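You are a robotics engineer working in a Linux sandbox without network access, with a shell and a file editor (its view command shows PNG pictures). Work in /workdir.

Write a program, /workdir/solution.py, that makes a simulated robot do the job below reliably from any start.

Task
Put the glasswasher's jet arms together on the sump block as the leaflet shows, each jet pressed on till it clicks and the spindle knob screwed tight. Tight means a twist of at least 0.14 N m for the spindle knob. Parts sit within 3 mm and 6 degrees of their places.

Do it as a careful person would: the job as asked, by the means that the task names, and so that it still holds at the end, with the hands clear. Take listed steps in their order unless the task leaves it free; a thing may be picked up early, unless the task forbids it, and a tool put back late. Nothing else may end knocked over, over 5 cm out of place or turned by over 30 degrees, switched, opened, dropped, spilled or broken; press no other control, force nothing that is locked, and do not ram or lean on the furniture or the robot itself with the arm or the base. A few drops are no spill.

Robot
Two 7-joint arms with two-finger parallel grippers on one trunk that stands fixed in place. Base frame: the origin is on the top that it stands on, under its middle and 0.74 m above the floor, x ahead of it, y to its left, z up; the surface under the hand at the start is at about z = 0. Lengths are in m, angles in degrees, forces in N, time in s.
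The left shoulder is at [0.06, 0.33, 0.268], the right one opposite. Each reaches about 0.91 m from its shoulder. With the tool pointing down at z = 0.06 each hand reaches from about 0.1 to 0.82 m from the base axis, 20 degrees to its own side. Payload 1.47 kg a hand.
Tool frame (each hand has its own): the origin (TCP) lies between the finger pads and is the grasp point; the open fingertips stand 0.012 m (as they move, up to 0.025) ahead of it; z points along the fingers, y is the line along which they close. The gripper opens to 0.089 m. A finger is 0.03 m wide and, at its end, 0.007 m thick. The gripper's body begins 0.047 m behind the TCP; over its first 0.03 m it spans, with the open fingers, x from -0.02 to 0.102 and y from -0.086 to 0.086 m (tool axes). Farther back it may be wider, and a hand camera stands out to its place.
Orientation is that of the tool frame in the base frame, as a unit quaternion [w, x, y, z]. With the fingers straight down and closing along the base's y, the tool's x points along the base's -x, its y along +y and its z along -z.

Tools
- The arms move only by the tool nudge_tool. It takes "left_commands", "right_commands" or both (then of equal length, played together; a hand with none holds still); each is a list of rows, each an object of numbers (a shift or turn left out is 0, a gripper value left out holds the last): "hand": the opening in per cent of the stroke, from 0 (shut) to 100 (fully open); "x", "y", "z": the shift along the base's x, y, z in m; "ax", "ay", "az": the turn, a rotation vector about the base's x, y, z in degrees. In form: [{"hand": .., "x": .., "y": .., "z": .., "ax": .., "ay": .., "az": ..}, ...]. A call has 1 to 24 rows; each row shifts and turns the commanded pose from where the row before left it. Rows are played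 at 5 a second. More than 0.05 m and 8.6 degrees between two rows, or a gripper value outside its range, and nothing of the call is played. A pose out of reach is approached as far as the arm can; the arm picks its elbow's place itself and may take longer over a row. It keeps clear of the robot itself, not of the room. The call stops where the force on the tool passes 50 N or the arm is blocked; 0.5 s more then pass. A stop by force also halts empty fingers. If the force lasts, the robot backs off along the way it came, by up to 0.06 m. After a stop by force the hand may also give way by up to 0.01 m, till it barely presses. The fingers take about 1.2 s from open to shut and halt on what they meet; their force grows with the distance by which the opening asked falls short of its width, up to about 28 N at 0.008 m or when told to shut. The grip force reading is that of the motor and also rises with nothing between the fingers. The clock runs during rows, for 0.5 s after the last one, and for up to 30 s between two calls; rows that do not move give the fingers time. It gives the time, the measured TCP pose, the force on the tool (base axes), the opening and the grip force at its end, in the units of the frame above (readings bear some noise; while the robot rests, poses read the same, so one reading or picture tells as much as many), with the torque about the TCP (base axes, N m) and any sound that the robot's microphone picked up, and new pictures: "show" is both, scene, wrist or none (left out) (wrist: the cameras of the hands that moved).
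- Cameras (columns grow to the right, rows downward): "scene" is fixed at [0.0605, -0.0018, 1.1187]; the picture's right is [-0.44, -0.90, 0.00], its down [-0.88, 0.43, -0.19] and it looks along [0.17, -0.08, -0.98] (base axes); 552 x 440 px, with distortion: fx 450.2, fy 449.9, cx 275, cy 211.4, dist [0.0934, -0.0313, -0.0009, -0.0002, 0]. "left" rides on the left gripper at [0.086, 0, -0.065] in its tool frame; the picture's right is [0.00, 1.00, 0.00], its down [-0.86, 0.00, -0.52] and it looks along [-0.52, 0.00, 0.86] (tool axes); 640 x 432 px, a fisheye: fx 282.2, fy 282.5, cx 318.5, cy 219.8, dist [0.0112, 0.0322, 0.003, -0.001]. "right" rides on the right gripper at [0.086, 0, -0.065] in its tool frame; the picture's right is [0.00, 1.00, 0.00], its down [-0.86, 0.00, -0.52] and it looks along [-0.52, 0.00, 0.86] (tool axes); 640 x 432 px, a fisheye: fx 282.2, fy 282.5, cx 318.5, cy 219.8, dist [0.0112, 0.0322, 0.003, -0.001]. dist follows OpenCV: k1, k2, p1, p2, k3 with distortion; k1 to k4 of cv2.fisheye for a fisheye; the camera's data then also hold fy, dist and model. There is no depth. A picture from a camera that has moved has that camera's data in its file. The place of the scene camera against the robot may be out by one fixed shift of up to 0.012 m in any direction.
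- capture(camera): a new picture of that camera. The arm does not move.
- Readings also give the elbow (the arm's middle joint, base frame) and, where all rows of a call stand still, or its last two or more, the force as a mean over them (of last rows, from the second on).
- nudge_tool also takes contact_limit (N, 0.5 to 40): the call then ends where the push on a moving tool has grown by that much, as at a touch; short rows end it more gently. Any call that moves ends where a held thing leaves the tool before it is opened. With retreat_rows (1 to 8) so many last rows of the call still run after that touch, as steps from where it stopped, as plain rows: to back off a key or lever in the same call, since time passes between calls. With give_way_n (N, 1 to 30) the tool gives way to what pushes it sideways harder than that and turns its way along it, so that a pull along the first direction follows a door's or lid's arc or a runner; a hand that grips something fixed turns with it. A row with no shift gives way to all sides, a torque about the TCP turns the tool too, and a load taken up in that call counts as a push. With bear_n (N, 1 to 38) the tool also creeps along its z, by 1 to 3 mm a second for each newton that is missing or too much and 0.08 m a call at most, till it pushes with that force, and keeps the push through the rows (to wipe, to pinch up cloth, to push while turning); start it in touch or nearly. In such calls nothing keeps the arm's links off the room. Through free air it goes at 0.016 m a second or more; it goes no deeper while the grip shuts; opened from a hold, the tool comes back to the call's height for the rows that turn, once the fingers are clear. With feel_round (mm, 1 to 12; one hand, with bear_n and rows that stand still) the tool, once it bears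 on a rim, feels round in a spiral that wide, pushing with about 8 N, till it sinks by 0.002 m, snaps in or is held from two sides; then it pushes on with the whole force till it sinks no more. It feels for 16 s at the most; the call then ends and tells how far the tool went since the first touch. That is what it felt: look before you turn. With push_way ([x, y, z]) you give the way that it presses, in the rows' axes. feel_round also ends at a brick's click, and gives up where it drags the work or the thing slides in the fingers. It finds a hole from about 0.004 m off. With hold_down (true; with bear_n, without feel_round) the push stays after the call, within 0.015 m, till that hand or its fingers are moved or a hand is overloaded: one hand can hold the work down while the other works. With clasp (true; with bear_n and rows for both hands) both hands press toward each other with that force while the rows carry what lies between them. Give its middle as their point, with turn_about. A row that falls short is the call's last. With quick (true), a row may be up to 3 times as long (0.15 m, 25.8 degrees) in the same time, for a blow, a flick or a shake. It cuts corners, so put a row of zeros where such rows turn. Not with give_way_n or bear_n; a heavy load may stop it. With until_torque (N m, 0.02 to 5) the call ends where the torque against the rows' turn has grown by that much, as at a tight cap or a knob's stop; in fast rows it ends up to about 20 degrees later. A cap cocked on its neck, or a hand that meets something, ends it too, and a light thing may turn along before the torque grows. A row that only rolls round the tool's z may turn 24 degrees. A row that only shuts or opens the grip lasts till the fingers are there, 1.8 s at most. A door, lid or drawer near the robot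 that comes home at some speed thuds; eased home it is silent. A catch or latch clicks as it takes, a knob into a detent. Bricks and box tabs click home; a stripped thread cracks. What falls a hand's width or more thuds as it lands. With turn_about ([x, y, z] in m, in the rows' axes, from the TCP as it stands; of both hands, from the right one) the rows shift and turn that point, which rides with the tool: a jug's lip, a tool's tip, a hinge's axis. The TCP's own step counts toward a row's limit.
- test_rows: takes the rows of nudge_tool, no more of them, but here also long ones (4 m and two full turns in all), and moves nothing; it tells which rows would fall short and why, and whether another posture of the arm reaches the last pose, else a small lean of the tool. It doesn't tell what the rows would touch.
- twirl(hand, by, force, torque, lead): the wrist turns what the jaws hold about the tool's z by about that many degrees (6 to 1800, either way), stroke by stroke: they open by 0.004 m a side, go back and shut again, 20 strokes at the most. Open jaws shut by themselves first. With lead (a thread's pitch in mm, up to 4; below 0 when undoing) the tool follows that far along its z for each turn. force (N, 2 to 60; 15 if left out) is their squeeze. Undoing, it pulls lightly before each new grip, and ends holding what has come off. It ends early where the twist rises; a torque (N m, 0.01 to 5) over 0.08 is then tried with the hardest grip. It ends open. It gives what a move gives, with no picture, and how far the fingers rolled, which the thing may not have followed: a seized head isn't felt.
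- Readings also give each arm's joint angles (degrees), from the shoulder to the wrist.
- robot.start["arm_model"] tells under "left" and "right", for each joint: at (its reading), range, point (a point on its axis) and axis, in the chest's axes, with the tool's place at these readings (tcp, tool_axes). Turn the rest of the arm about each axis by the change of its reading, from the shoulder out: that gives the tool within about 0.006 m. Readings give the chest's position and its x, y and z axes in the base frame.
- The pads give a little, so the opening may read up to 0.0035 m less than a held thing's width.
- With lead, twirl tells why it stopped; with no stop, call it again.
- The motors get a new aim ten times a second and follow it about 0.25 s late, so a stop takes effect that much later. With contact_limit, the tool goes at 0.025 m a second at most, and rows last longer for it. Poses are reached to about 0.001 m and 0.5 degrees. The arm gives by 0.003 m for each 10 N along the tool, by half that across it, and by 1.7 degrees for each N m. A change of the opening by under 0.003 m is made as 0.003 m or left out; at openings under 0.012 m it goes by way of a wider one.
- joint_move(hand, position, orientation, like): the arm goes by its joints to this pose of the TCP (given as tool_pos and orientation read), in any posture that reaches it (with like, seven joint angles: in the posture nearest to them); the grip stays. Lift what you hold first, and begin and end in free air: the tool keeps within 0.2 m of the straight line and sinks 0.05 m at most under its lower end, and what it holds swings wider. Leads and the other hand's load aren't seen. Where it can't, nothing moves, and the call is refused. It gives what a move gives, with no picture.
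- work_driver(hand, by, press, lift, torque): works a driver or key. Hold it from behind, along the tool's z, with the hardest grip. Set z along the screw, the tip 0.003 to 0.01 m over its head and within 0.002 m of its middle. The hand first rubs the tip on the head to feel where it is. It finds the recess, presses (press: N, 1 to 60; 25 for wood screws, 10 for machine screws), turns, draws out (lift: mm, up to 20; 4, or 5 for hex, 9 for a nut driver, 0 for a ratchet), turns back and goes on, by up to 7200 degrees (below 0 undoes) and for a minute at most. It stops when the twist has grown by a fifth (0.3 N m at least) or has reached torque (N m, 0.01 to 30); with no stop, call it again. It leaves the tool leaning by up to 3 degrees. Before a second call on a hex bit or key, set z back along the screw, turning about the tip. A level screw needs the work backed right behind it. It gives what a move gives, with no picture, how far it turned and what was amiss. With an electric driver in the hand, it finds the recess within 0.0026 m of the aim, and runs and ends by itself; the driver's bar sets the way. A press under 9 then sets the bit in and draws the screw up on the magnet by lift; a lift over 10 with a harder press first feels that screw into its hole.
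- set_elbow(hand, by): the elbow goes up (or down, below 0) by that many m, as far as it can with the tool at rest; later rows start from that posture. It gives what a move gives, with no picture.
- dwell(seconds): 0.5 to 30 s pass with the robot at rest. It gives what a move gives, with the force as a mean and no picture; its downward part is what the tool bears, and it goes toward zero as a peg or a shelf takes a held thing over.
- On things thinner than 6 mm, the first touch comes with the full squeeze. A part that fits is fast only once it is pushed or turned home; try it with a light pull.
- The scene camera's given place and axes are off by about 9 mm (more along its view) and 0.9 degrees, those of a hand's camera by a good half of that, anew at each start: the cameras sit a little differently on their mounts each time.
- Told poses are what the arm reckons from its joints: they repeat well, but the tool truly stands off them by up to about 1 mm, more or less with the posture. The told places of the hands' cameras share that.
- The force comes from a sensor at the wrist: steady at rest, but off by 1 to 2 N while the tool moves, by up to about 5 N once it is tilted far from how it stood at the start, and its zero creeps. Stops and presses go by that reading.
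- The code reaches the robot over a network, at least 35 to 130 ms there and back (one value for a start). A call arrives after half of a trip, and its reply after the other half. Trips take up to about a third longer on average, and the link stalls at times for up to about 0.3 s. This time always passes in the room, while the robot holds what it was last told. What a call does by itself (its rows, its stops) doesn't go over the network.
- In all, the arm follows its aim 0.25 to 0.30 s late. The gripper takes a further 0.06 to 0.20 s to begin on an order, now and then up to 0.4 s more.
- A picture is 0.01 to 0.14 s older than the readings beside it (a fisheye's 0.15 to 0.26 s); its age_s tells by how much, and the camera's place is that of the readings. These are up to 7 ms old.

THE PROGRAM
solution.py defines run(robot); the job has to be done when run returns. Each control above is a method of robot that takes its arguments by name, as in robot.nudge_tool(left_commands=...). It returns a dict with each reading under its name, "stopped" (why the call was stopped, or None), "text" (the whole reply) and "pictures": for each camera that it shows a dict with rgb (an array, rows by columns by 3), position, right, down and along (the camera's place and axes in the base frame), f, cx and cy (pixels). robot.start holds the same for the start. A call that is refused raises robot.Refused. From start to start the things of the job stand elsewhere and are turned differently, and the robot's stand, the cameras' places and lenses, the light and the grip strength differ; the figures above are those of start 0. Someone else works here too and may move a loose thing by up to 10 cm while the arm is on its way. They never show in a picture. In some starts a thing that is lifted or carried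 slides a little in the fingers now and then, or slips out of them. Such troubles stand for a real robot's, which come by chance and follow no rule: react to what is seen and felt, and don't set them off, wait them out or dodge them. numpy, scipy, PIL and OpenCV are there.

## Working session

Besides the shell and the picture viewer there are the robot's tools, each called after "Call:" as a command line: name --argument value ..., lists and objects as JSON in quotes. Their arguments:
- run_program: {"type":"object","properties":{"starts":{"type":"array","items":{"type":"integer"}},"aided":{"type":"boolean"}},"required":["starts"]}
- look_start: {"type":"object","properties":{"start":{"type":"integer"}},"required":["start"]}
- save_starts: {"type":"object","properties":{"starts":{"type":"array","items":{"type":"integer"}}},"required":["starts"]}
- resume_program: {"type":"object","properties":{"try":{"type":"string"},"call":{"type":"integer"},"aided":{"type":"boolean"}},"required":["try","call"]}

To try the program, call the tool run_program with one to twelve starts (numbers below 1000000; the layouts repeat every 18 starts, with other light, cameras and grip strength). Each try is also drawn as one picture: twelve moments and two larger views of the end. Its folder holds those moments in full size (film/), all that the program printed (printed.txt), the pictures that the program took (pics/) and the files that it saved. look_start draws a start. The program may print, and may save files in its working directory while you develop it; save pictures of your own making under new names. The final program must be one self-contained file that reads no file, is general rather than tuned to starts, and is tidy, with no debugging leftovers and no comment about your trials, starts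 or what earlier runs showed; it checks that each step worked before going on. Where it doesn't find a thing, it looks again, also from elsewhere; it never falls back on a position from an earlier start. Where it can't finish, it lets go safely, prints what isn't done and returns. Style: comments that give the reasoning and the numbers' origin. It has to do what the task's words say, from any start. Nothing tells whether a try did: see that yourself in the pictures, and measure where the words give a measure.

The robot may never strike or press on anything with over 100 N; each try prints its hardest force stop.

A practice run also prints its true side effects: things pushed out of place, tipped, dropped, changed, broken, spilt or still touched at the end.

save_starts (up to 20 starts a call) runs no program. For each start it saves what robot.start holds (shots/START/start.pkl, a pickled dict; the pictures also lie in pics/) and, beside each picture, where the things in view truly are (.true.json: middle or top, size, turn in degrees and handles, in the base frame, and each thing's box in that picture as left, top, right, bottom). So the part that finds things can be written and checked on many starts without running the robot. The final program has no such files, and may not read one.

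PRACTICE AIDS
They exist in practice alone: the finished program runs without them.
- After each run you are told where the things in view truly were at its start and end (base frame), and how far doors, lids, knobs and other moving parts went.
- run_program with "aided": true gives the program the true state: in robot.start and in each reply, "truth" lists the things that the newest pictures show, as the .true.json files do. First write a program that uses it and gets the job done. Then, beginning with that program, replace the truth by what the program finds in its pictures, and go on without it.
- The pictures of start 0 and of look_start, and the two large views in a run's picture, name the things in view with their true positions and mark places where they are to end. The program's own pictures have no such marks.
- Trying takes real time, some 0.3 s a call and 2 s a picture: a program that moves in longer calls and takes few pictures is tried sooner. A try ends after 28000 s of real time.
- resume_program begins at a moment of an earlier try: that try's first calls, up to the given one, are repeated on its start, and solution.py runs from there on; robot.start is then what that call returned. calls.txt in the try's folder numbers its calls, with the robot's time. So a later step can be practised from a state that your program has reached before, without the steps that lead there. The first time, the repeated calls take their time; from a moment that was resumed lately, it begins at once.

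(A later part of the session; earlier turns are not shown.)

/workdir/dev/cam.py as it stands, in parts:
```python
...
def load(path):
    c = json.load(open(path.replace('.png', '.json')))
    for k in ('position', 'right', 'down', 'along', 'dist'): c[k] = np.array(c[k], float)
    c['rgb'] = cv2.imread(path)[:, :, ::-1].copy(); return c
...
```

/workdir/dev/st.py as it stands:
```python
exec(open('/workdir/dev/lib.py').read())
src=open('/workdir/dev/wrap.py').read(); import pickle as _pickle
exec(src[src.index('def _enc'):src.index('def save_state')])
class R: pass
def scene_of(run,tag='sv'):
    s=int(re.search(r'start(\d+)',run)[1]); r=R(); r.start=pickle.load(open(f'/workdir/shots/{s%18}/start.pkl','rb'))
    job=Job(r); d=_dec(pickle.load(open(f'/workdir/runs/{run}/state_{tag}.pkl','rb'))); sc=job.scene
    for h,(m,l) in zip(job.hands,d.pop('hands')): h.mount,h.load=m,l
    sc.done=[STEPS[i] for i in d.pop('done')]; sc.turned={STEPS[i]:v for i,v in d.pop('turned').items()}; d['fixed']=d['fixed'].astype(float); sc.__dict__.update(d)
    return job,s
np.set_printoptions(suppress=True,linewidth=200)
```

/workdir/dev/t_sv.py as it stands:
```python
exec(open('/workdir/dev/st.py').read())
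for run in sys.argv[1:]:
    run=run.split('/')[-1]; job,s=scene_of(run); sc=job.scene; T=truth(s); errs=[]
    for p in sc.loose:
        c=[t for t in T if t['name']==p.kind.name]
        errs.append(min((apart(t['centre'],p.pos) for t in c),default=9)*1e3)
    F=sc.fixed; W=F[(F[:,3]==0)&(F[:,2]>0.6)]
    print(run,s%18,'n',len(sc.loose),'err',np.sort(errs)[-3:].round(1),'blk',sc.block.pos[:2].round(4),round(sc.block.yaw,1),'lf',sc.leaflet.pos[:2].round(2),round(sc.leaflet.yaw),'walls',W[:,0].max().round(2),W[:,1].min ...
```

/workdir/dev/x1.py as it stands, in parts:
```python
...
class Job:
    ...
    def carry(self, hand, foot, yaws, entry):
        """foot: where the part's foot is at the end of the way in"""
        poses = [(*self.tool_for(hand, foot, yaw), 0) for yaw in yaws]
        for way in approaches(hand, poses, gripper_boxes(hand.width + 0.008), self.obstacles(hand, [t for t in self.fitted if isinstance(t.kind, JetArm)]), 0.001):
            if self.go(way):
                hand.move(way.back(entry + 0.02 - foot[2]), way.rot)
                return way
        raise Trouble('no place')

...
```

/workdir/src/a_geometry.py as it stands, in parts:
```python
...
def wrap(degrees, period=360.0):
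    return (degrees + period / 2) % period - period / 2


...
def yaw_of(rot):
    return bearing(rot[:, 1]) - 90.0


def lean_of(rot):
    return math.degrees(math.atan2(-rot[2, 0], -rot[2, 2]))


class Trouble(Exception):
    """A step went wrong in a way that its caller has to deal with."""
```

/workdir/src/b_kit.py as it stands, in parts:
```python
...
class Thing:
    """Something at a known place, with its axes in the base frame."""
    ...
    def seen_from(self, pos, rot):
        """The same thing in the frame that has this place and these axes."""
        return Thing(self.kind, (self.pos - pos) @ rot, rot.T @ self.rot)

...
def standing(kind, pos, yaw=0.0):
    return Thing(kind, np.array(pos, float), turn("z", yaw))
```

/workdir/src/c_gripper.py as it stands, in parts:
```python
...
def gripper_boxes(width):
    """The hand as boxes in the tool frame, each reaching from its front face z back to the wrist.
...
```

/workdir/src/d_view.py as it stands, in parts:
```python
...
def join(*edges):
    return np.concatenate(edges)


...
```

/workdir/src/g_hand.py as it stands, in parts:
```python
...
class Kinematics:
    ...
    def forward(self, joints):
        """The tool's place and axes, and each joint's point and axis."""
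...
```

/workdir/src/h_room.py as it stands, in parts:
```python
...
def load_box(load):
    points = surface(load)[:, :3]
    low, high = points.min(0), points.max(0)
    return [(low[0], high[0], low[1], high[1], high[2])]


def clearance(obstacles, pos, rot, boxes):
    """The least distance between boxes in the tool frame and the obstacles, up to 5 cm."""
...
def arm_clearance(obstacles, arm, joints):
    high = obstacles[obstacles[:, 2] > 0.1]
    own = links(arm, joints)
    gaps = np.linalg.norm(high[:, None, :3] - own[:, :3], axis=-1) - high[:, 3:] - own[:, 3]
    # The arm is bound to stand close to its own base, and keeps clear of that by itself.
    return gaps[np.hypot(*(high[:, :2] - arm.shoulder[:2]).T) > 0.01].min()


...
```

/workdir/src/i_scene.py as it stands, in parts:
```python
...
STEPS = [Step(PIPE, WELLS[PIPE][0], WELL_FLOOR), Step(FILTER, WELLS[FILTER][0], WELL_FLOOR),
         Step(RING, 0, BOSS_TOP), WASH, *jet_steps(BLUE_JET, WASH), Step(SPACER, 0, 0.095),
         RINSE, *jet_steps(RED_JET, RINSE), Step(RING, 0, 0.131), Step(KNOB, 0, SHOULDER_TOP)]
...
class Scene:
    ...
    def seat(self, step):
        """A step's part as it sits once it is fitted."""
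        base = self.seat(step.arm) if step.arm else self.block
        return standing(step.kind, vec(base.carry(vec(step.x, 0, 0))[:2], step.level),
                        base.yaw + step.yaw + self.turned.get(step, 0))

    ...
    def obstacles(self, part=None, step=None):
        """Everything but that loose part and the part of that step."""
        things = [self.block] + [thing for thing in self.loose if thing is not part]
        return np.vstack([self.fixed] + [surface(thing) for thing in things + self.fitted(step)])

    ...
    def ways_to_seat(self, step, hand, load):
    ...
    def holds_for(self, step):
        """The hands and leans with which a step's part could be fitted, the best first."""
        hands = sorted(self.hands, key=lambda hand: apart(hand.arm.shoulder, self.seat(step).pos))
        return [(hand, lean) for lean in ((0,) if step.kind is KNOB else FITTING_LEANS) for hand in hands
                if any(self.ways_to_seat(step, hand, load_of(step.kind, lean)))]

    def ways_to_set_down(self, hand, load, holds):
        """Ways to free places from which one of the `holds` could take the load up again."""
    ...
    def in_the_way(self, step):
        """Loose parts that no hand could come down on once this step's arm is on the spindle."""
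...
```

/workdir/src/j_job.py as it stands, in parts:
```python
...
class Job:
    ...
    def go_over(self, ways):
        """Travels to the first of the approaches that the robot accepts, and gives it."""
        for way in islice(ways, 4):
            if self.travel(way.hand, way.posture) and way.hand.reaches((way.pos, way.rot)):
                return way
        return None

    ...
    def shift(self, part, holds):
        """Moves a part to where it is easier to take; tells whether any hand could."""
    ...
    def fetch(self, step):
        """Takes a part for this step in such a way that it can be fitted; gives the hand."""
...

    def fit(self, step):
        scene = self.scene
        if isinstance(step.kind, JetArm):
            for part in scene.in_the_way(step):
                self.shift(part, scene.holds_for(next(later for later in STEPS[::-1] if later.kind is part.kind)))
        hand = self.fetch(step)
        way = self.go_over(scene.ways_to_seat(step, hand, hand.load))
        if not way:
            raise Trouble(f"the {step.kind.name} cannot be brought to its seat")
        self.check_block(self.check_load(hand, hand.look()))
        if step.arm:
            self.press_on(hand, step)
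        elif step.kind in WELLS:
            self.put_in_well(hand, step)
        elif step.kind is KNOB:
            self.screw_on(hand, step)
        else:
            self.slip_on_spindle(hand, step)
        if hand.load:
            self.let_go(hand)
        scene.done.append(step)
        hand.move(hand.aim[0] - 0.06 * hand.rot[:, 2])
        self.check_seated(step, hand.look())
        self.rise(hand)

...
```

Call:
run_program --starts '[45,46,47,48,49,50,51,52,53]' --aided true

```text
start 45: the program ran to its end; ended at 55 s after 38 calls; force stops 0; side effects: none; picture: runs/014_start45/film.png
truly, at the start (base frame, m): filter middle [0.115, -0.121, 0.025], turned -20.0 degrees; overflow pipe middle [0.45, -0.294, 0.026], turned -34.0 degrees; slip ring middle [0.236, 0.33, 0.005], turned 90.0 degrees; slip ring middle [0.579, 0.12, 0.005], turned 122.0 degrees; wash arm middle [0.405, 0.267, 0.014], turned -90.0 degrees; spacer middle [0.349, -0.463, 0.011], turned 75.0 degrees; rinse arm middle [0.328, 0.246, 0.011], turned -79.0 degrees; blue jet middle [0.46, -0.129, 0.009], turned 2.0 degrees; blue jet middle [0.471, -0.18, 0.009], turned 110.0 degrees; blue jet middle [0.229, 0.091, 0.009], turned -160.0 degrees; blue jet middle [0.461, 0.326, 0.009], turned 19.0 degrees; blue jet middle [0.296, 0.01, 0.009], turned 63.0 degrees; blue jet middle [0.202, -0.145, 0.009], turned -146.0 degrees; red jet middle [0.187, -0.425, 0.009], turned 179.0 degrees; red jet middle [0.279, -0.333, 0.009], turned 157.0 degrees; spindle knob middle [0.285, -0.409, 0.008], turned -100.0 degrees
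truly, at the end (base frame, m): filter middle [0.115, -0.121, 0.025], turned -20.0 degrees; overflow pipe middle [0.45, -0.294, 0.026], turned -34.0 degrees; slip ring middle [0.236, 0.33, 0.005], turned 90.0 degrees; slip ring middle [0.579, 0.12, 0.005], turned 122.0 degrees; wash arm middle [0.405, 0.267, 0.014], turned -90.0 degrees; spacer middle [0.349, -0.463, 0.011], turned 75.0 degrees; rinse arm middle [0.328, 0.246, 0.011], turned -79.0 degrees; blue jet middle [0.46, -0.129, 0.009], turned 2.0 degrees; blue jet middle [0.471, -0.18, 0.009], turned 110.0 degrees; blue jet middle [0.229, 0.091, 0.009], turned -160.0 degrees; blue jet middle [0.461, 0.326, 0.009], turned 19.0 degrees; blue jet middle [0.296, 0.01, 0.009], turned 63.0 degrees; blue jet middle [0.202, -0.145, 0.009], turned -146.0 degrees; red jet middle [0.187, -0.425, 0.009], turned 179.0 degrees; red jet middle [0.279, -0.333, 0.009], turned 157.0 degrees; spindle knob middle [0.285, -0.409, 0.008], turned -100.0 degrees

start 46: the program ran to its end; ended at 54 s after 38 calls; force stops 0; side effects: none; picture: runs/014_start46/film.png
truly, at the start (base frame, m): filter middle [0.246, -0.439, 0.025], turned -92.0 degrees; overflow pipe middle [0.387, -0.375, 0.026], turned -2.0 degrees; slip ring middle [0.132, 0.019, 0.005], turned -93.0 degrees; slip ring middle [0.11, 0.222, 0.005], turned 21.0 degrees; wash arm middle [0.414, 0.336, 0.014], turned -86.0 degrees; spacer middle [0.18, -0.561, 0.011], turned -82.0 degrees; rinse arm middle [0.226, 0.294, 0.011], turned -92.0 degrees; blue jet middle [0.32, 0.031, 0.009], turned 112.0 degrees; blue jet middle [0.346, 0.155, 0.009], turned -26.0 degrees; blue jet middle [0.327, -0.242, 0.009], turned -24.0 degrees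; blue jet middle [0.22, 0.021, 0.009], turned 86.0 degrees; blue jet middle [0.061, -0.167, 0.009], turned 66.0 degrees; blue jet middle [0.352, -0.062, 0.009], turned 5.0 degrees; red jet middle [0.115, -0.125, 0.009], turned -140.0 degrees; red jet middle [0.233, -0.516, 0.009], turned 107.0 degrees; spindle knob middle [0.169, -0.444, 0.008], turned 127.0 degrees
truly, at the end (base frame, m): filter middle [0.246, -0.439, 0.025], turned -92.0 degrees; overflow pipe middle [0.387, -0.375, 0.026], turned -2.0 degrees; slip ring middle [0.132, 0.019, 0.005], turned -93.0 degrees; slip ring middle [0.11, 0.222, 0.005], turned 21.0 degrees; wash arm middle [0.414, 0.336, 0.014], turned -86.0 degrees; spacer middle [0.18, -0.561, 0.011], turned -82.0 degrees; rinse arm middle [0.226, 0.294, 0.011], turned -92.0 degrees; blue jet middle [0.32, 0.031, 0.009], turned 112.0 degrees; blue jet middle [0.346, 0.155, 0.009], turned -26.0 degrees; blue jet middle [0.327, -0.242, 0.009], turned -24.0 degrees; blue jet middle [0.22, 0.021, 0.009], turned 86.0 degrees; blue jet middle [0.061, -0.167, 0.009], turned 66.0 degrees; blue jet middle [0.352, -0.062, 0.009], turned 5.0 degrees; red jet middle [0.115, -0.125, 0.009], turned -140.0 degrees; red jet middle [0.233, -0.516, 0.009], turned 107.0 degrees; spindle knob middle [0.169, -0.444, 0.008], turned 127.0 degrees

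start 47: the program ran to its end; ended at 53 s after 38 calls; force stops 0; side effects: none; picture: runs/014_start47/film.png
truly, at the start (base frame, m): filter middle [0.33, -0.358, 0.025], turned -146.0 degrees; overflow pipe middle [0.204, -0.067, 0.026], turned 55.0 degrees; slip ring middle [0.279, 0.08, 0.005], turned 136.0 degrees; slip ring middle [0.46, 0.351, 0.005], turned -114.0 degrees; wash arm middle [0.394, 0.273, 0.014], turned -89.0 degrees; spacer middle [0.154, -0.388, 0.011], turned 96.0 degrees; rinse arm middle [0.335, 0.257, 0.011], turned -90.0 degrees; blue jet middle [0.383, 0.007, 0.009], turned 0.0 degrees; blue jet middle [0.523, 0.147, 0.009], turned -172.0 degrees; blue jet middle [0.237, -0.317, 0.009], turned -1.0 degrees; blue jet middle [0.169, 0.302, 0.009], turned -99.0 degrees; blue jet middle [0.167, -0.223, 0.009], turned 48.0 degrees; blue jet middle [0.182, 0.218, 0.009], turned 64.0 degrees; red jet middle [0.275, -0.569, 0.009], turned -152.0 degrees; red jet middle [0.346, -0.429, 0.009], turned 0.0 degrees; spindle knob middle [0.291, -0.479, 0.008], turned 47.0 degrees
truly, at the end (base frame, m): filter middle [0.33, -0.358, 0.025], turned -146.0 degrees; overflow pipe middle [0.204, -0.067, 0.026], turned 55.0 degrees; slip ring middle [0.279, 0.08, 0.005], turned 136.0 degrees; slip ring middle [0.46, 0.351, 0.005], turned -114.0 degrees; wash arm middle [0.394, 0.273, 0.014], turned -89.0 degrees; spacer middle [0.154, -0.388, 0.011], turned 96.0 degrees; rinse arm middle [0.335, 0.257, 0.011], turned -90.0 degrees; blue jet middle [0.383, 0.007, 0.009], turned 0.0 degrees; blue jet middle [0.523, 0.147, 0.009], turned -172.0 degrees; blue jet middle [0.237, -0.317, 0.009], turned -1.0 degrees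; blue jet middle [0.169, 0.302, 0.009], turned -99.0 degrees; blue jet middle [0.167, -0.223, 0.009], turned 48.0 degrees; blue jet middle [0.182, 0.218, 0.009], turned 64.0 degrees; red jet middle [0.275, -0.569, 0.009], turned -152.0 degrees; red jet middle [0.346, -0.429, 0.009], turned 0.0 degrees; spindle knob middle [0.291, -0.479, 0.008], turned 47.0 degrees

start 48: the program ran to its end; ended at 54 s after 38 calls; force stops 0; side effects: none; picture: runs/014_start48/film.png
truly, at the start (base frame, m): filter middle [0.378, -0.339, 0.025], turned -173.0 degrees; overflow pipe middle [0.23, -0.439, 0.026], turned -180.0 degrees; slip ring middle [0.163, 0.138, 0.005], turned 97.0 degrees; slip ring middle [0.244, 0.124, 0.005], turned -125.0 degrees; wash arm middle [0.397, 0.236, 0.014], turned -87.0 degrees; spacer middle [0.433, -0.45, 0.011], turned -131.0 degrees; rinse arm middle [0.32, 0.302, 0.011], turned -84.0 degrees; blue jet middle [0.205, -0.112, 0.009], turned -106.0 degrees; blue jet middle [0.149, -0.026, 0.009], turned 178.0 degrees; blue jet middle [0.408, -0.014, 0.009], turned 162.0 degrees; blue jet middle [0.209, 0.027, 0.009], turned 19.0 degrees; blue jet middle [0.459, 0.384, 0.009], turned 113.0 degrees; blue jet middle [0.437, -0.205, 0.009], turned 0.0 degrees; red jet middle [0.157, -0.135, 0.009], turned -60.0 degrees; red jet middle [0.236, -0.172, 0.009], turned -47.0 degrees; spindle knob middle [0.156, -0.277, 0.008], turned 70.0 degrees
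truly, at the end (base frame, m): filter middle [0.378, -0.339, 0.025], turned -173.0 degrees; overflow pipe middle [0.23, -0.439, 0.026], turned -180.0 degrees; slip ring middle [0.163, 0.138, 0.005], turned 97.0 degrees; slip ring middle [0.244, 0.124, 0.005], turned -125.0 degrees; wash arm middle [0.397, 0.236, 0.014], turned -87.0 degrees; spacer middle [0.433, -0.45, 0.011], turned -131.0 degrees; rinse arm middle [0.32, 0.302, 0.011], turned -84.0 degrees; blue jet middle [0.205, -0.112, 0.009], turned -106.0 degrees; blue jet middle [0.149, -0.026, 0.009], turned 178.0 degrees; blue jet middle [0.408, -0.014, 0.009], turned 162.0 degrees; blue jet middle [0.209, 0.027, 0.009], turned 19.0 degrees; blue jet middle [0.459, 0.384, 0.009], turned 113.0 degrees; blue jet middle [0.437, -0.205, 0.009], turned 0.0 degrees; red jet middle [0.157, -0.135, 0.009], turned -60.0 degrees; red jet middle [0.236, -0.172, 0.009], turned -47.0 degrees; spindle knob middle [0.156, -0.277, 0.008], turned 70.0 degrees

start 49: the program ran to its end; ended at 49 s after 38 calls; force stops 0; side effects: none; picture: runs/014_start49/film.png
truly, at the start (base frame, m): filter middle [0.376, -0.566, 0.025], turned -16.0 degrees; overflow pipe middle [0.381, -0.645, 0.026], turned -24.0 degrees; slip ring middle [0.179, -0.122, 0.005], turned -157.0 degrees; slip ring middle [0.245, -0.091, 0.005], turned 36.0 degrees; wash arm middle [0.473, 0.183, 0.014], turned 73.0 degrees; spacer middle [0.307, -0.623, 0.011], turned -100.0 degrees; rinse arm middle [0.243, 0.081, 0.011], turned 82.0 degrees; blue jet middle [0.304, -0.038, 0.009], turned 171.0 degrees; blue jet middle [0.346, -0.134, 0.009], turned 53.0 degrees; blue jet middle [0.397, -0.327, 0.009], turned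 -149.0 degrees; blue jet middle [0.154, -0.296, 0.009], turned 111.0 degrees; blue jet middle [0.368, 0.137, 0.009], turned 161.0 degrees; blue jet middle [0.326, 0.042, 0.009], turned 134.0 degrees; red jet middle [0.247, -0.166, 0.009], turned 141.0 degrees; red jet middle [0.2, -0.479, 0.009], turned -100.0 degrees; spindle knob middle [0.103, -0.455, 0.008], turned -95.0 degrees
truly, at the end (base frame, m): filter middle [0.376, -0.566, 0.025], turned -16.0 degrees; overflow pipe middle [0.381, -0.645, 0.026], turned -24.0 degrees; slip ring middle [0.179, -0.122, 0.005], turned -157.0 degrees; slip ring middle [0.245, -0.091, 0.005], turned 36.0 degrees; wash arm middle [0.473, 0.183, 0.014], turned 73.0 degrees; spacer middle [0.307, -0.623, 0.011], turned -100.0 degrees; rinse arm middle [0.243, 0.081, 0.011], turned 82.0 degrees; blue jet middle [0.304, -0.038, 0.009], turned 171.0 degrees; blue jet middle [0.346, -0.134, 0.009], turned 53.0 degrees; blue jet middle [0.397, -0.327, 0.009], turned -149.0 degrees; blue jet middle [0.154, -0.296, 0.009], turned 111.0 degrees; blue jet middle [0.368, 0.137, 0.009], turned 161.0 degrees; blue jet middle [0.326, 0.042, 0.009], turned 134.0 degrees; red jet middle [0.247, -0.166, 0.009], turned 141.0 degrees; red jet middle [0.2, -0.479, 0.009], turned -100.0 degrees; spindle knob middle [0.103, -0.455, 0.008], turned -95.0 degrees

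start 50: the program ran to its end; ended at 53 s after 38 calls; force stops 0; side effects: none; picture: runs/014_start50/film.png
truly, at the start (base frame, m): filter middle [0.364, -0.46, 0.025], turned -147.0 degrees; overflow pipe middle [0.421, -0.168, 0.026], turned 153.0 degrees; slip ring middle [0.296, 0.141, 0.005], turned 54.0 degrees; slip ring middle [0.294, -0.022, 0.005], turned -89.0 degrees; wash arm middle [0.476, 0.311, 0.014], turned 114.0 degrees; spacer middle [0.252, -0.35, 0.011], turned -120.0 degrees; rinse arm middle [0.205, 0.278, 0.011], turned -85.0 degrees; blue jet middle [0.122, -0.146, 0.009], turned -5.0 degrees; blue jet middle [0.409, 0.001, 0.009], turned 179.0 degrees; blue jet middle [0.427, -0.262, 0.009], turned 17.0 degrees; blue jet middle [0.412, 0.148, 0.009], turned 78.0 degrees; blue jet middle [0.212, -0.255, 0.009], turned 72.0 degrees; blue jet middle [0.442, 0.069, 0.009], turned 67.0 degrees; red jet middle [0.287, -0.544, 0.009], turned -62.0 degrees; red jet middle [0.231, -0.063, 0.009], turned 99.0 degrees; spindle knob middle [0.39, -0.323, 0.008], turned 33.0 degrees
truly, at the end (base frame, m): filter middle [0.364, -0.46, 0.025], turned -147.0 degrees; overflow pipe middle [0.421, -0.168, 0.026], turned 153.0 degrees; slip ring middle [0.296, 0.141, 0.005], turned 54.0 degrees; slip ring middle [0.294, -0.022, 0.005], turned -89.0 degrees; wash arm middle [0.476, 0.311, 0.014], turned 114.0 degrees; spacer middle [0.252, -0.35, 0.011], turned -120.0 degrees; rinse arm middle [0.205, 0.278, 0.011], turned -85.0 degrees; blue jet middle [0.122, -0.146, 0.009], turned -5.0 degrees; blue jet middle [0.409, 0.001, 0.009], turned 179.0 degrees; blue jet middle [0.427, -0.262, 0.009], turned 17.0 degrees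; blue jet middle [0.412, 0.148, 0.009], turned 78.0 degrees; blue jet middle [0.212, -0.255, 0.009], turned 72.0 degrees; blue jet middle [0.442, 0.069, 0.009], turned 67.0 degrees; red jet middle [0.287, -0.544, 0.009], turned -62.0 degrees; red jet middle [0.231, -0.063, 0.009], turned 99.0 degrees; spindle knob middle [0.39, -0.323, 0.008], turned 33.0 degrees

start 51: the program ran to its end; ended at 52 s after 38 calls; force stops 0; side effects: none; picture: runs/014_start51/film.png
truly, at the start (base frame, m): filter middle [0.131, -0.135, 0.025], turned -115.0 degrees; overflow pipe middle [0.323, -0.37, 0.026], turned -48.0 degrees; slip ring middle [0.306, 0.042, 0.005], turned 174.0 degrees; slip ring middle [0.292, 0.121, 0.005], turned 78.0 degrees; wash arm middle [0.441, 0.308, 0.014], turned -71.0 degrees; spacer middle [0.171, -0.288, 0.011], turned 92.0 degrees; rinse arm middle [0.148, 0.085, 0.011], turned -76.0 degrees; blue jet middle [0.253, 0.192, 0.009], turned -42.0 degrees; blue jet middle [0.247, 0.015, 0.009], turned -69.0 degrees; blue jet middle [0.309, -0.023, 0.009], turned 144.0 degrees; blue jet middle [0.359, 0.058, 0.009], turned 96.0 degrees; blue jet middle [0.411, 0.092, 0.009], turned -23.0 degrees; blue jet middle [0.158, -0.207, 0.009], turned 20.0 degrees; red jet middle [0.373, -0.203, 0.009], turned -102.0 degrees; red jet middle [0.215, -0.344, 0.009], turned 63.0 degrees; spindle knob middle [0.293, -0.532, 0.008], turned -102.0 degrees
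truly, at the end (base frame, m): filter middle [0.131, -0.135, 0.025], turned -115.0 degrees; overflow pipe middle [0.323, -0.37, 0.026], turned -48.0 degrees; slip ring middle [0.306, 0.042, 0.005], turned 174.0 degrees; slip ring middle [0.292, 0.121, 0.005], turned 78.0 degrees; wash arm middle [0.441, 0.308, 0.014], turned -71.0 degrees; spacer middle [0.171, -0.288, 0.011], turned 92.0 degrees; rinse arm middle [0.148, 0.085, 0.011], turned -76.0 degrees; blue jet middle [0.253, 0.192, 0.009], turned -42.0 degrees; blue jet middle [0.247, 0.015, 0.009], turned -69.0 degrees; blue jet middle [0.309, -0.023, 0.009], turned 144.0 degrees; blue jet middle [0.359, 0.058, 0.009], turned 96.0 degrees; blue jet middle [0.411, 0.092, 0.009], turned -23.0 degrees; blue jet middle [0.158, -0.207, 0.009], turned 20.0 degrees; red jet middle [0.373, -0.203, 0.009], turned -102.0 degrees; red jet middle [0.215, -0.344, 0.009], turned 63.0 degrees; spindle knob middle [0.293, -0.532, 0.008], turned -102.0 degrees

start 52: the program ran to its end; ended at 55 s after 38 calls; force stops 0; side effects: none; picture: runs/014_start52/film.png
truly, at the start (base frame, m): filter middle [0.144, -0.171, 0.025], turned 159.0 degrees; overflow pipe middle [0.21, -0.157, 0.026], turned -165.0 degrees; slip ring middle [0.16, -0.014, 0.005], turned -129.0 degrees; slip ring middle [0.286, 0.3, 0.005], turned -109.0 degrees; wash arm middle [0.422, 0.17, 0.014], turned 94.0 degrees; spacer middle [0.33, -0.329, 0.011], turned 150.0 degrees; rinse arm middle [0.105, 0.192, 0.011], turned -31.0 degrees; blue jet middle [0.432, -0.266, 0.009], turned 6.0 degrees; blue jet middle [0.162, 0.057, 0.009], turned 9.0 degrees; blue jet middle [0.456, -0.199, 0.009], turned 166.0 degrees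; blue jet middle [0.372, -0.015, 0.009], turned 16.0 degrees; blue jet middle [0.433, -0.066, 0.009], turned -10.0 degrees; blue jet middle [0.156, -0.067, 0.009], turned -5.0 degrees; red jet middle [0.193, -0.443, 0.009], turned -150.0 degrees; red jet middle [0.346, -0.376, 0.009], turned 50.0 degrees; spindle knob middle [0.341, -0.504, 0.008], turned 97.0 degrees
truly, at the end (base frame, m): filter middle [0.144, -0.171, 0.025], turned 159.0 degrees; overflow pipe middle [0.21, -0.157, 0.026], turned -165.0 degrees; slip ring middle [0.16, -0.014, 0.005], turned -129.0 degrees; slip ring middle [0.286, 0.3, 0.005], turned -109.0 degrees; wash arm middle [0.422, 0.17, 0.014], turned 94.0 degrees; spacer middle [0.33, -0.329, 0.011], turned 150.0 degrees; rinse arm middle [0.105, 0.192, 0.011], turned -31.0 degrees; blue jet middle [0.432, -0.266, 0.009], turned 6.0 degrees; blue jet middle [0.162, 0.057, 0.009], turned 9.0 degrees; blue jet middle [0.456, -0.199, 0.009], turned 166.0 degrees; blue jet middle [0.372, -0.015, 0.009], turned 16.0 degrees; blue jet middle [0.433, -0.066, 0.009], turned -10.0 degrees; blue jet middle [0.156, -0.067, 0.009], turned -5.0 degrees; red jet middle [0.193, -0.443, 0.009], turned -150.0 degrees; red jet middle [0.346, -0.376, 0.009], turned 50.0 degrees; spindle knob middle [0.341, -0.504, 0.008], turned 97.0 degrees

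start 53: the program ran to its end; ended at 54 s after 38 calls; force stops 0; side effects: none; picture: runs/014_start53/film.png
truly, at the start (base frame, m): filter middle [0.19, -0.256, 0.025], turned 136.0 degrees; overflow pipe middle [0.32, -0.619, 0.026], turned 30.0 degrees; slip ring middle [0.533, 0.153, 0.005], turned -112.0 degrees; slip ring middle [0.37, -0.104, 0.005], turned -153.0 degrees; wash arm middle [0.413, 0.251, 0.014], turned 85.0 degrees; spacer middle [0.173, -0.422, 0.011], turned -118.0 degrees; rinse arm middle [0.137, 0.172, 0.011], turned -147.0 degrees; blue jet middle [0.475, 0.011, 0.009], turned -105.0 degrees; blue jet middle [0.24, -0.111, 0.009], turned 89.0 degrees; blue jet middle [0.433, 0.068, 0.009], turned 33.0 degrees; blue jet middle [0.319, -0.083, 0.009], turned -75.0 degrees; blue jet middle [0.214, -0.175, 0.009], turned -145.0 degrees; blue jet middle [0.071, -0.128, 0.009], turned 72.0 degrees; red jet middle [0.374, -0.525, 0.009], turned 162.0 degrees; red jet middle [0.268, -0.58, 0.009], turned -109.0 degrees; spindle knob middle [0.433, -0.395, 0.008], turned 61.0 degrees
truly, at the end (base frame, m): filter middle [0.19, -0.256, 0.025], turned 136.0 degrees; overflow pipe middle [0.32, -0.619, 0.026], turned 30.0 degrees; slip ring middle [0.533, 0.153, 0.005], turned -112.0 degrees; slip ring middle [0.37, -0.104, 0.005], turned -153.0 degrees; wash arm middle [0.413, 0.251, 0.014], turned 85.0 degrees; spacer middle [0.173, -0.422, 0.011], turned -118.0 degrees; rinse arm middle [0.137, 0.172, 0.011], turned -147.0 degrees; blue jet middle [0.475, 0.011, 0.009], turned -105.0 degrees; blue jet middle [0.24, -0.111, 0.009], turned 89.0 degrees; blue jet middle [0.433, 0.068, 0.009], turned 33.0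 degrees; blue jet middle [0.319, -0.083, 0.009], turned -75.0 degrees; blue jet middle [0.214, -0.175, 0.009], turned -145.0 degrees; blue jet middle [0.071, -0.128, 0.009], turned 72.0 degrees; red jet middle [0.374, -0.525, 0.009], turned 162.0 degrees; red jet middle [0.268, -0.58, 0.009], turned -109.0 degrees; spindle knob middle [0.433, -0.395, 0.008], turned 61.0 degrees
```

```bash
cd /workdir; python dev/t_sv.py runs/014_*; grep SURVEY runs/013_start37/log.txt
cat > dev/t_dry.py <<'E'
exec(open('/workdir/dev/st.py').read())
# dry run of the planner: the hands are teleported
def dry(run):
    job,s=scene_of(run); sc=job.scene; out=[]; t0=time.time()
    for h in job.hands:
        def swing(j,h=h):
            h.joints=j; h.pos,h.rot=h.arm.forward(j)[:2]; h.aim=h.pos,h.rot; h.n+=1; return True
        h.n=0; h.swing=swing; h.reaches=lambda *a:True
    def pick(part,ways):
        w=job.go_over(ways)
        if not w: return None
        h=w.hand; h.width=2*part.kind.radius; yaw=yaw_of(w.rot)
        h.load=standing(part.kind,part.pos,yaw).seen_from(w.pos,w.rot); sc.loose.remove(part)
        l=round(lean_of(w.rot)); out.append('%s%s%s%s'%(part.kind.name[:2],h.side[0].upper(),l or '','t' if w.opening-h.width<0.01 else '')); return h
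    def set_down(h,holds):
        w=job.go_over(sc.ways_to_set_down(h,h.load,holds))
        if not w: raise Trouble('no place')
        p=Thing(h.load.kind,w.pos+w.rot@h.load.pos,w.rot@h.load.rot); sc.loose.append(p); h.load=None; out.append('>(%.2f,%.2f)'%tuple(p.pos[:2]))
    job.pick,job.set_down=pick,set_down
    for st in STEPS:
        try:
            job.clear_ahead(st)
            h=job.fetch(st); w=job.go_over(sc.ways_to_seat(st,h,h.load))
            if not w: raise Trouble('noseat')
            if st.arm:
                a=round(abs(wrap(yaw_of(w.rot)-sc.seat(st).yaw,180)))
                if a: out[-1]+='@%d'%a
            top=h.pos[2]
            if top<0.28: out[-1]+='^%.2f'%top
        except Trouble as e: out.append('!!%d:%s'%(STEPS.index(st),e))
        for h in job.hands: h.load=None
        sc.done.append(st)
    print(s%18,' '.join(out),'| swings',[h.n for h in job.hands],'t=%.0f'%(time.time()-t0),flush=True)
for run in sys.argv[1:]: dry(run.split('/')[-1])
E
python - <<'E'
s=open('/workdir/src/j_job.py').read()
old=s[s.index("    def fit(self, step):"):s.index("        hand = self.fetch(step)\n        way =")]
new='''    def clear_ahead(self, step):
        """Before an arm goes on, moves the parts that it would hang over."""
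        for part in self.scene.in_the_way(step) if isinstance(step.kind, JetArm) else ():
            holds = self.scene.holds_for([later for later in STEPS if later.kind is part.kind][-1])
            if holds:
                self.shift(part, holds)

    def fit(self, step):
        scene = self.scene
        self.clear_ahead(step)
'''
open('/workdir/src/j_job.py','w').write(s.replace(old,new))
E
(timeout 550 python dev/t_dry.py runs/013_* > /tmp/d1.txt 2>&1 &) ; timeout 550 python dev/t_dry.py runs/014_* > /tmp/d2.txt 2>&1; sleep 5; cat /tmp/d1.txt /tmp/d2.txt
```

```text
014_start45 9 n 16 err [2.1 2.3 3.1] blk [ 0.3256 -0.1677] -90.0 lf [ 0.52 -0.14] 3 walls 0.74 -0.74 0.64 ['0.96', '0.97', '11']
014_start46 10 n 16 err [2.7 3.6 3.9] blk [ 0.2256 -0.1672] -90.0 lf [ 0.39 -0.08] -3 walls 0.64 -0.74 0.64 ['0.97', '0.95', '11']
014_start47 11 n 16 err [1.3 1.4 1.6] blk [ 0.3248 -0.1673] -90.1 lf [ 0.51 -0.14] 0 walls 0.75 -0.75 0.64 ['0.97', '0.99', '11']
014_start48 12 n 16 err [3.7 3.8 3.9] blk [ 0.3265 -0.1676] -90.0 lf [ 0.47 -0.01] 0 walls 0.74 -0.74 0.64 ['0.95', '0.96', '11']
014_start49 13 n 16 err [2.6 2.9 4.4] blk [ 0.2759 -0.317 ] -90.0 lf [ 0.46 -0.32] -6 walls 0.69 -0.89 0.49 ['0.98', '0.98', '11']
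014_start50 14 n 16 err [1.8 3.  3.4] blk [ 0.3249 -0.1678] -90.0 lf [ 0.5  -0.12] -4 walls 0.74 -0.74 0.64 ['0.96', '0.98', '11']
014_start51 15 n 16 err [1.7 2.  2.8] blk [ 0.2755 -0.1674] -89.9 lf [ 0.45 -0.14] 2 walls 0.7 -0.74 0.64 ['0.98', '0.98', '11']
014_start52 16 n 16 err [3.  3.8 4. ] blk [ 0.3236 -0.1681] -89.7 lf [ 0.51 -0.19] 6 walls 0.74 -0.75 0.64 ['0.95', '1.0', '11']
014_start53 17 n 16 err [3.  3.3 4.1] blk [ 0.3258 -0.2668] -89.9 lf [ 0.51 -0.29] 0 walls 0.75 -0.86 0.54 ['0.97', '0.95', '11']
SURVEY block [ 325 -167] -90; leaflet [ 489 -141] 4; wash arm [458 344] 86; rinse arm [330 270] 79; filter [ 405 -444]; slip ring [424  52]; blue jet [424 -60]; slip ring [364 -21]; overflow pipe [ 294 -370]; spindle knob [ 175 -440]; blue jet [209 176]; spacer [ 242 -317]; blue jet [ 219 -218]; blue jet [177  26]; blue jet [137 275]; blue jet [  84 -137]; red jet [ 419 -156]; red jet [ 129 -179] MISSING []
0 ovR fiR slR waL blR blR blR blR blR blL spR reR >(0.15,0.06) riL reR reL8 slR spL | swings [22, 41] t=11
1 ovR fiR slR slR >(0.45,-0.42) waL blR blR blR blL blR8 blR15 spL reR >(0.15,0.06) riR reR reL slR spR15 >(0.45,-0.42) spR | swings [20, 42] t=11
2 ovR fiL slR blR >(0.15,0.06) waL blR blR blR blR blR blL spR reR >(0.15,0.06) riL reR reL-8 slR spR | swings [24, 46] t=10
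3 ovR fiR8 slR waL blR blR blR blL blL^0.25 blR8 spR riR reR reR slR spR | swings [12, 36] t=10
4 ovR fiR slR blR >(0.45,-0.42) waR blR blR blR blR blR blL spL8 spL >(0.33,0.03) riR-8 !!11:noseat reR reR8 slR spR | swings [9, 34] t=10
5 ovR fiL slR waR blR blR blR blR blR blL spR riR !!11:noseat reR reL slR8 spL8 >(0.21,0.03) spR | swings [21, 40] t=10
6 ovR fiR slR reL15 >(0.36,0.00) waL blR blR blR blR blR blR spR8 riR !!11:noseat reR reR slR spR | swings [8, 34] t=9
7 ovL fiR slL waL blR blR blR blR blR blR spR reR >(0.15,0.06) riR reR reR slL spR | swings [15, 35] t=10
8 ovR fiR slR blR >(0.15,0.06) reR >(0.45,-0.42) waL blR blR blR blR8 blR8 blL8 spR33 >(0.15,0.06) spR riR reR reR slR spR | swings [11, 51] t=17
9 ovR fiL slR8 reR8 >(0.45,-0.42) waR blR blR blR blR blR blL spR riR reR reR15 slL8 spR | swings [14, 38] t=13
10 ovR fiR15 slR blR15 >(0.45,-0.42) waL blR blR blL blR blL blR spR reL >(0.30,0.06) riR-8 reR reR slR8 spR15 >(0.15,0.06) spR | swings [21, 50] t=13
11 ovR fiR slR waR blR blR blR blL blL^0.25 blR8 spL15 riR reR reR slL spR | swings [20, 35] t=11
12 ovR8 fiR slR waR blR blR blR blR blR blL spR reR >(0.45,-0.42) riR !!11:noseat reR reL slR spL8 >(0.21,0.03) spR | swings [16, 42] t=14
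13 ovR fiR slR spR22 >(0.36,-0.54) reL >(0.45,0.39) waR blR blR blR blR blR blL8 spR riR reR8 reL !!13:noseat slR spR | swings [13, 39] t=14
14 ovR fiR slR slR >(0.15,0.06) waL blR blR blR blR blL^0.25 blL spR8 riR-8 reR reR slR spR | swings [12, 36] t=12
15 ovR fiL slR blR >(0.42,-0.51) waL blR blR blR blR blR blL spL8 reR >(0.42,-0.51) riR reR reL slR spR | swings [23, 42] t=11
16 ovR fiL slR blR >(0.45,-0.42) spR >(0.36,-0.60) waR blR blR blR blR blR blR spR riR8 reR reR15 slR spR | swings [6, 42] t=10
17 ovR fiL >(0.27,0.00) fiR slR slR >(0.15,0.06) spL15 >(0.27,0.00) waL blR blR blR blR blR8 blR8 spR riR reR reR slR spR | swings [13, 42] t=13
```

```bash
cd /workdir; cat > /tmp/dbg.py <<'E'
import sys
runs=sys.argv[1:]; sys.argv=sys.argv[:1]
exec(open('/workdir/dev/t_dry.py').read())
_r=Job.route
def route(self,hand,posture,obstacles):
    r=_r(self,hand,posture,obstacles)
    if r is None:
        print('NOROUTE',hand.side,np.degrees(hand.joints).round(),np.degrees(posture).round(),hand.pos.round(2),hand.arm.forward(posture)[0].round(2),hand.load and hand.load.kind.name)
        ob=obstacles[obstacles[:,2]>0.1]; boxes=np.vstack([gripper_boxes(hand.width)]+([load_box(hand.load)] if hand.load else []))
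        print('  ',[(round(clearance(ob,*hand.arm.forward(j)[:2],boxes)*1e3),round(arm_clearance(ob,hand.arm,j)*1e3)) for j in np.linspace(hand.joints,posture,10)])
    return r
Job.route=route
for r in runs: dry(r)
E
python /tmp/dbg.py 013_start41 014_start49 013_start40
```

```text
NOROUTE right [ 32. -33.  -0. 137.   0.  76.   1.] [ 69.  54.  -0.  32.   0.  94. -38.] [ 0.33 -0.17  0.29] [0.31 0.31 0.25] None
   [(50, 224), (50, 213), (50, 203), (50, 190), (50, 176), (50, 161), (50, 143), (50, 126), (50, 98), (-3, 54)]
NOROUTE right [ 69.  54.  -0.  32.   0.  94. 142.] [ 32. -33.   0. 137.   0.  76.  31.] [0.31 0.31 0.25] [ 0.33 -0.17  0.29] rinse arm
   [(-14, 54), (39, 98), (50, 126), (50, 143), (50, 161), (50, 176), (50, 190), (50, 203), (50, 213), (50, 224)]
NOROUTE right [ 69.  54.  -0.  32.   0.  94. 142.] [  32.  -33.   -0.  137.   -0.   76. -149.] [0.31 0.31 0.25] [ 0.33 -0.17  0.29] rinse arm
   [(-14, 54), (39, 98), (50, 126), (50, 143), (50, 161), (50, 176), (50, 190), (50, 203), (50, 213), (50, 224)]
5 ovR fiL slR waR blR blR blR blR blR blL spR riR !!11:noseat reR reL slR8 spL8 >(0.21,0.03) spR | swings [21, 40] t=11
NOROUTE right [-70. -28.  -0. 131.   0.  99.   0.] [ 76.  27.  -0.  69.   1. 106.   1.] [ 0.14 -0.55  0.29] [0.18 0.16 0.29] spindle knob
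   [(50, 157), (50, 193), (50, 225), (50, 216), (50, 160), (40, 137), (50, 153), (50, 190), (42, 88), (-4, 47)]
NOROUTE right [-70. -28.  -0. 131.   0.  99.   0.] [ 80.  25.  -1.  72.   2. 105.   4.] [ 0.14 -0.55  0.29] [0.15 0.16 0.29] spindle knob
   [(50, 157), (50, 193), (50, 224), (50, 216), (50, 163), (47, 144), (50, 166), (50, 182), (29, 84), (20, 31)]
NOROUTE right [-70. -28.  -0. 131.   0.  99.   0.] [ 80.  34.  -1.  59.   2. 110.   5.] [ 0.14 -0.55  0.29] [0.15 0.19 0.29] spindle knob
   [(50, 157), (50, 197), (50, 231), (50, 202), (50, 145), (30, 123), (50, 145), (50, 178), (6, 55), (-46, 19)]
NOROUTE left [ -9. -16.  -0. 123.   0.  73.   1.] [80. 45.  0. 42. -0. 93. 80.] [0.45 0.39 0.29] [ 0.18 -0.32  0.29] red jet
   [(33, 43), (50, 102), (50, 110), (50, 111), (50, 120), (50, 150), (50, 168), (50, 127), (50, 79), (-8, 19)]
NOROUTE left [ -9. -16.  -0. 123.   0.  73.   1.] [80. 45.  0. 42. -0. 93. 90.] [0.45 0.39 0.29] [ 0.18 -0.32  0.29] red jet
   [(33, 43), (50, 102), (50, 110), (50, 111), (50, 120), (50, 150), (50, 168), (50, 127), (50, 79), (-5, 19)]
NOROUTE left [ -9. -16.  -0. 123.   0.  73.   1.] [80. 45.  0. 42. -0. 93. 50.] [0.45 0.39 0.29] [ 0.18 -0.32  0.29] red jet
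   [(33, 43), (50, 102), (50, 110), (50, 111), (50, 120), (50, 150), (50, 168), (50, 127), (50, 79), (-9, 19)]
NOROUTE left [ -9. -16.  -0. 123.   0.  73.   1.] [80. 45.  0. 42. -0. 93. 70.] [0.45 0.39 0.29] [ 0.18 -0.32  0.29] red jet
   [(33, 43), (50, 102), (50, 110), (50, 111), (50, 120), (50, 150), (50, 168), (50, 127), (50, 79), (-11, 19)]
13 ovR fiR slR spR22 >(0.36,-0.54) reL >(0.45,0.39) waR blR blR blR blR blR blL8 spR riR reR8 reL !!13:noseat slR spR | swings [13, 39] t=15
NOROUTE right [-65. -41.   0. 135.   0.  86.   0.] [72. 41. -0. 48.  0. 91.  0.] [ 0.17 -0.57  0.33] [0.26 0.29 0.29] None
   [(50, 101), (50, 156), (50, 203), (50, 237), (50, 184), (50, 147), (50, 150), (50, 196), (50, 122), (-44, 16)]
NOROUTE right [-65. -41.   0. 135.   0.  86.   0.] [72. 41. -0. 48.  0. 91.  0.] [ 0.17 -0.57  0.33] [0.26 0.29 0.29] None
   [(50, 101), (50, 156), (50, 203), (50, 237), (50, 184), (50, 147), (50, 150), (50, 196), (50, 122), (-44, 16)]
NOROUTE right [72. 20.  0. 82. -0. 69.  0.] [ 25. -49.   2. 148.  -2.  74.  27.] [0.25 0.25 0.29] [ 0.3  -0.22  0.29] rinse arm
   [(-4, 67), (38, 95), (50, 118), (50, 139), (50, 159), (50, 178), (50, 193), (50, 205), (50, 216), (50, 225)]
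4 ovR fiR slR blR >(0.45,-0.42) waR blR blR blR blR blR blL spL8 spL >(0.33,0.03) riR-8 !!11:noseat reR reR8 slR spR | swings [9, 34] t=12
```

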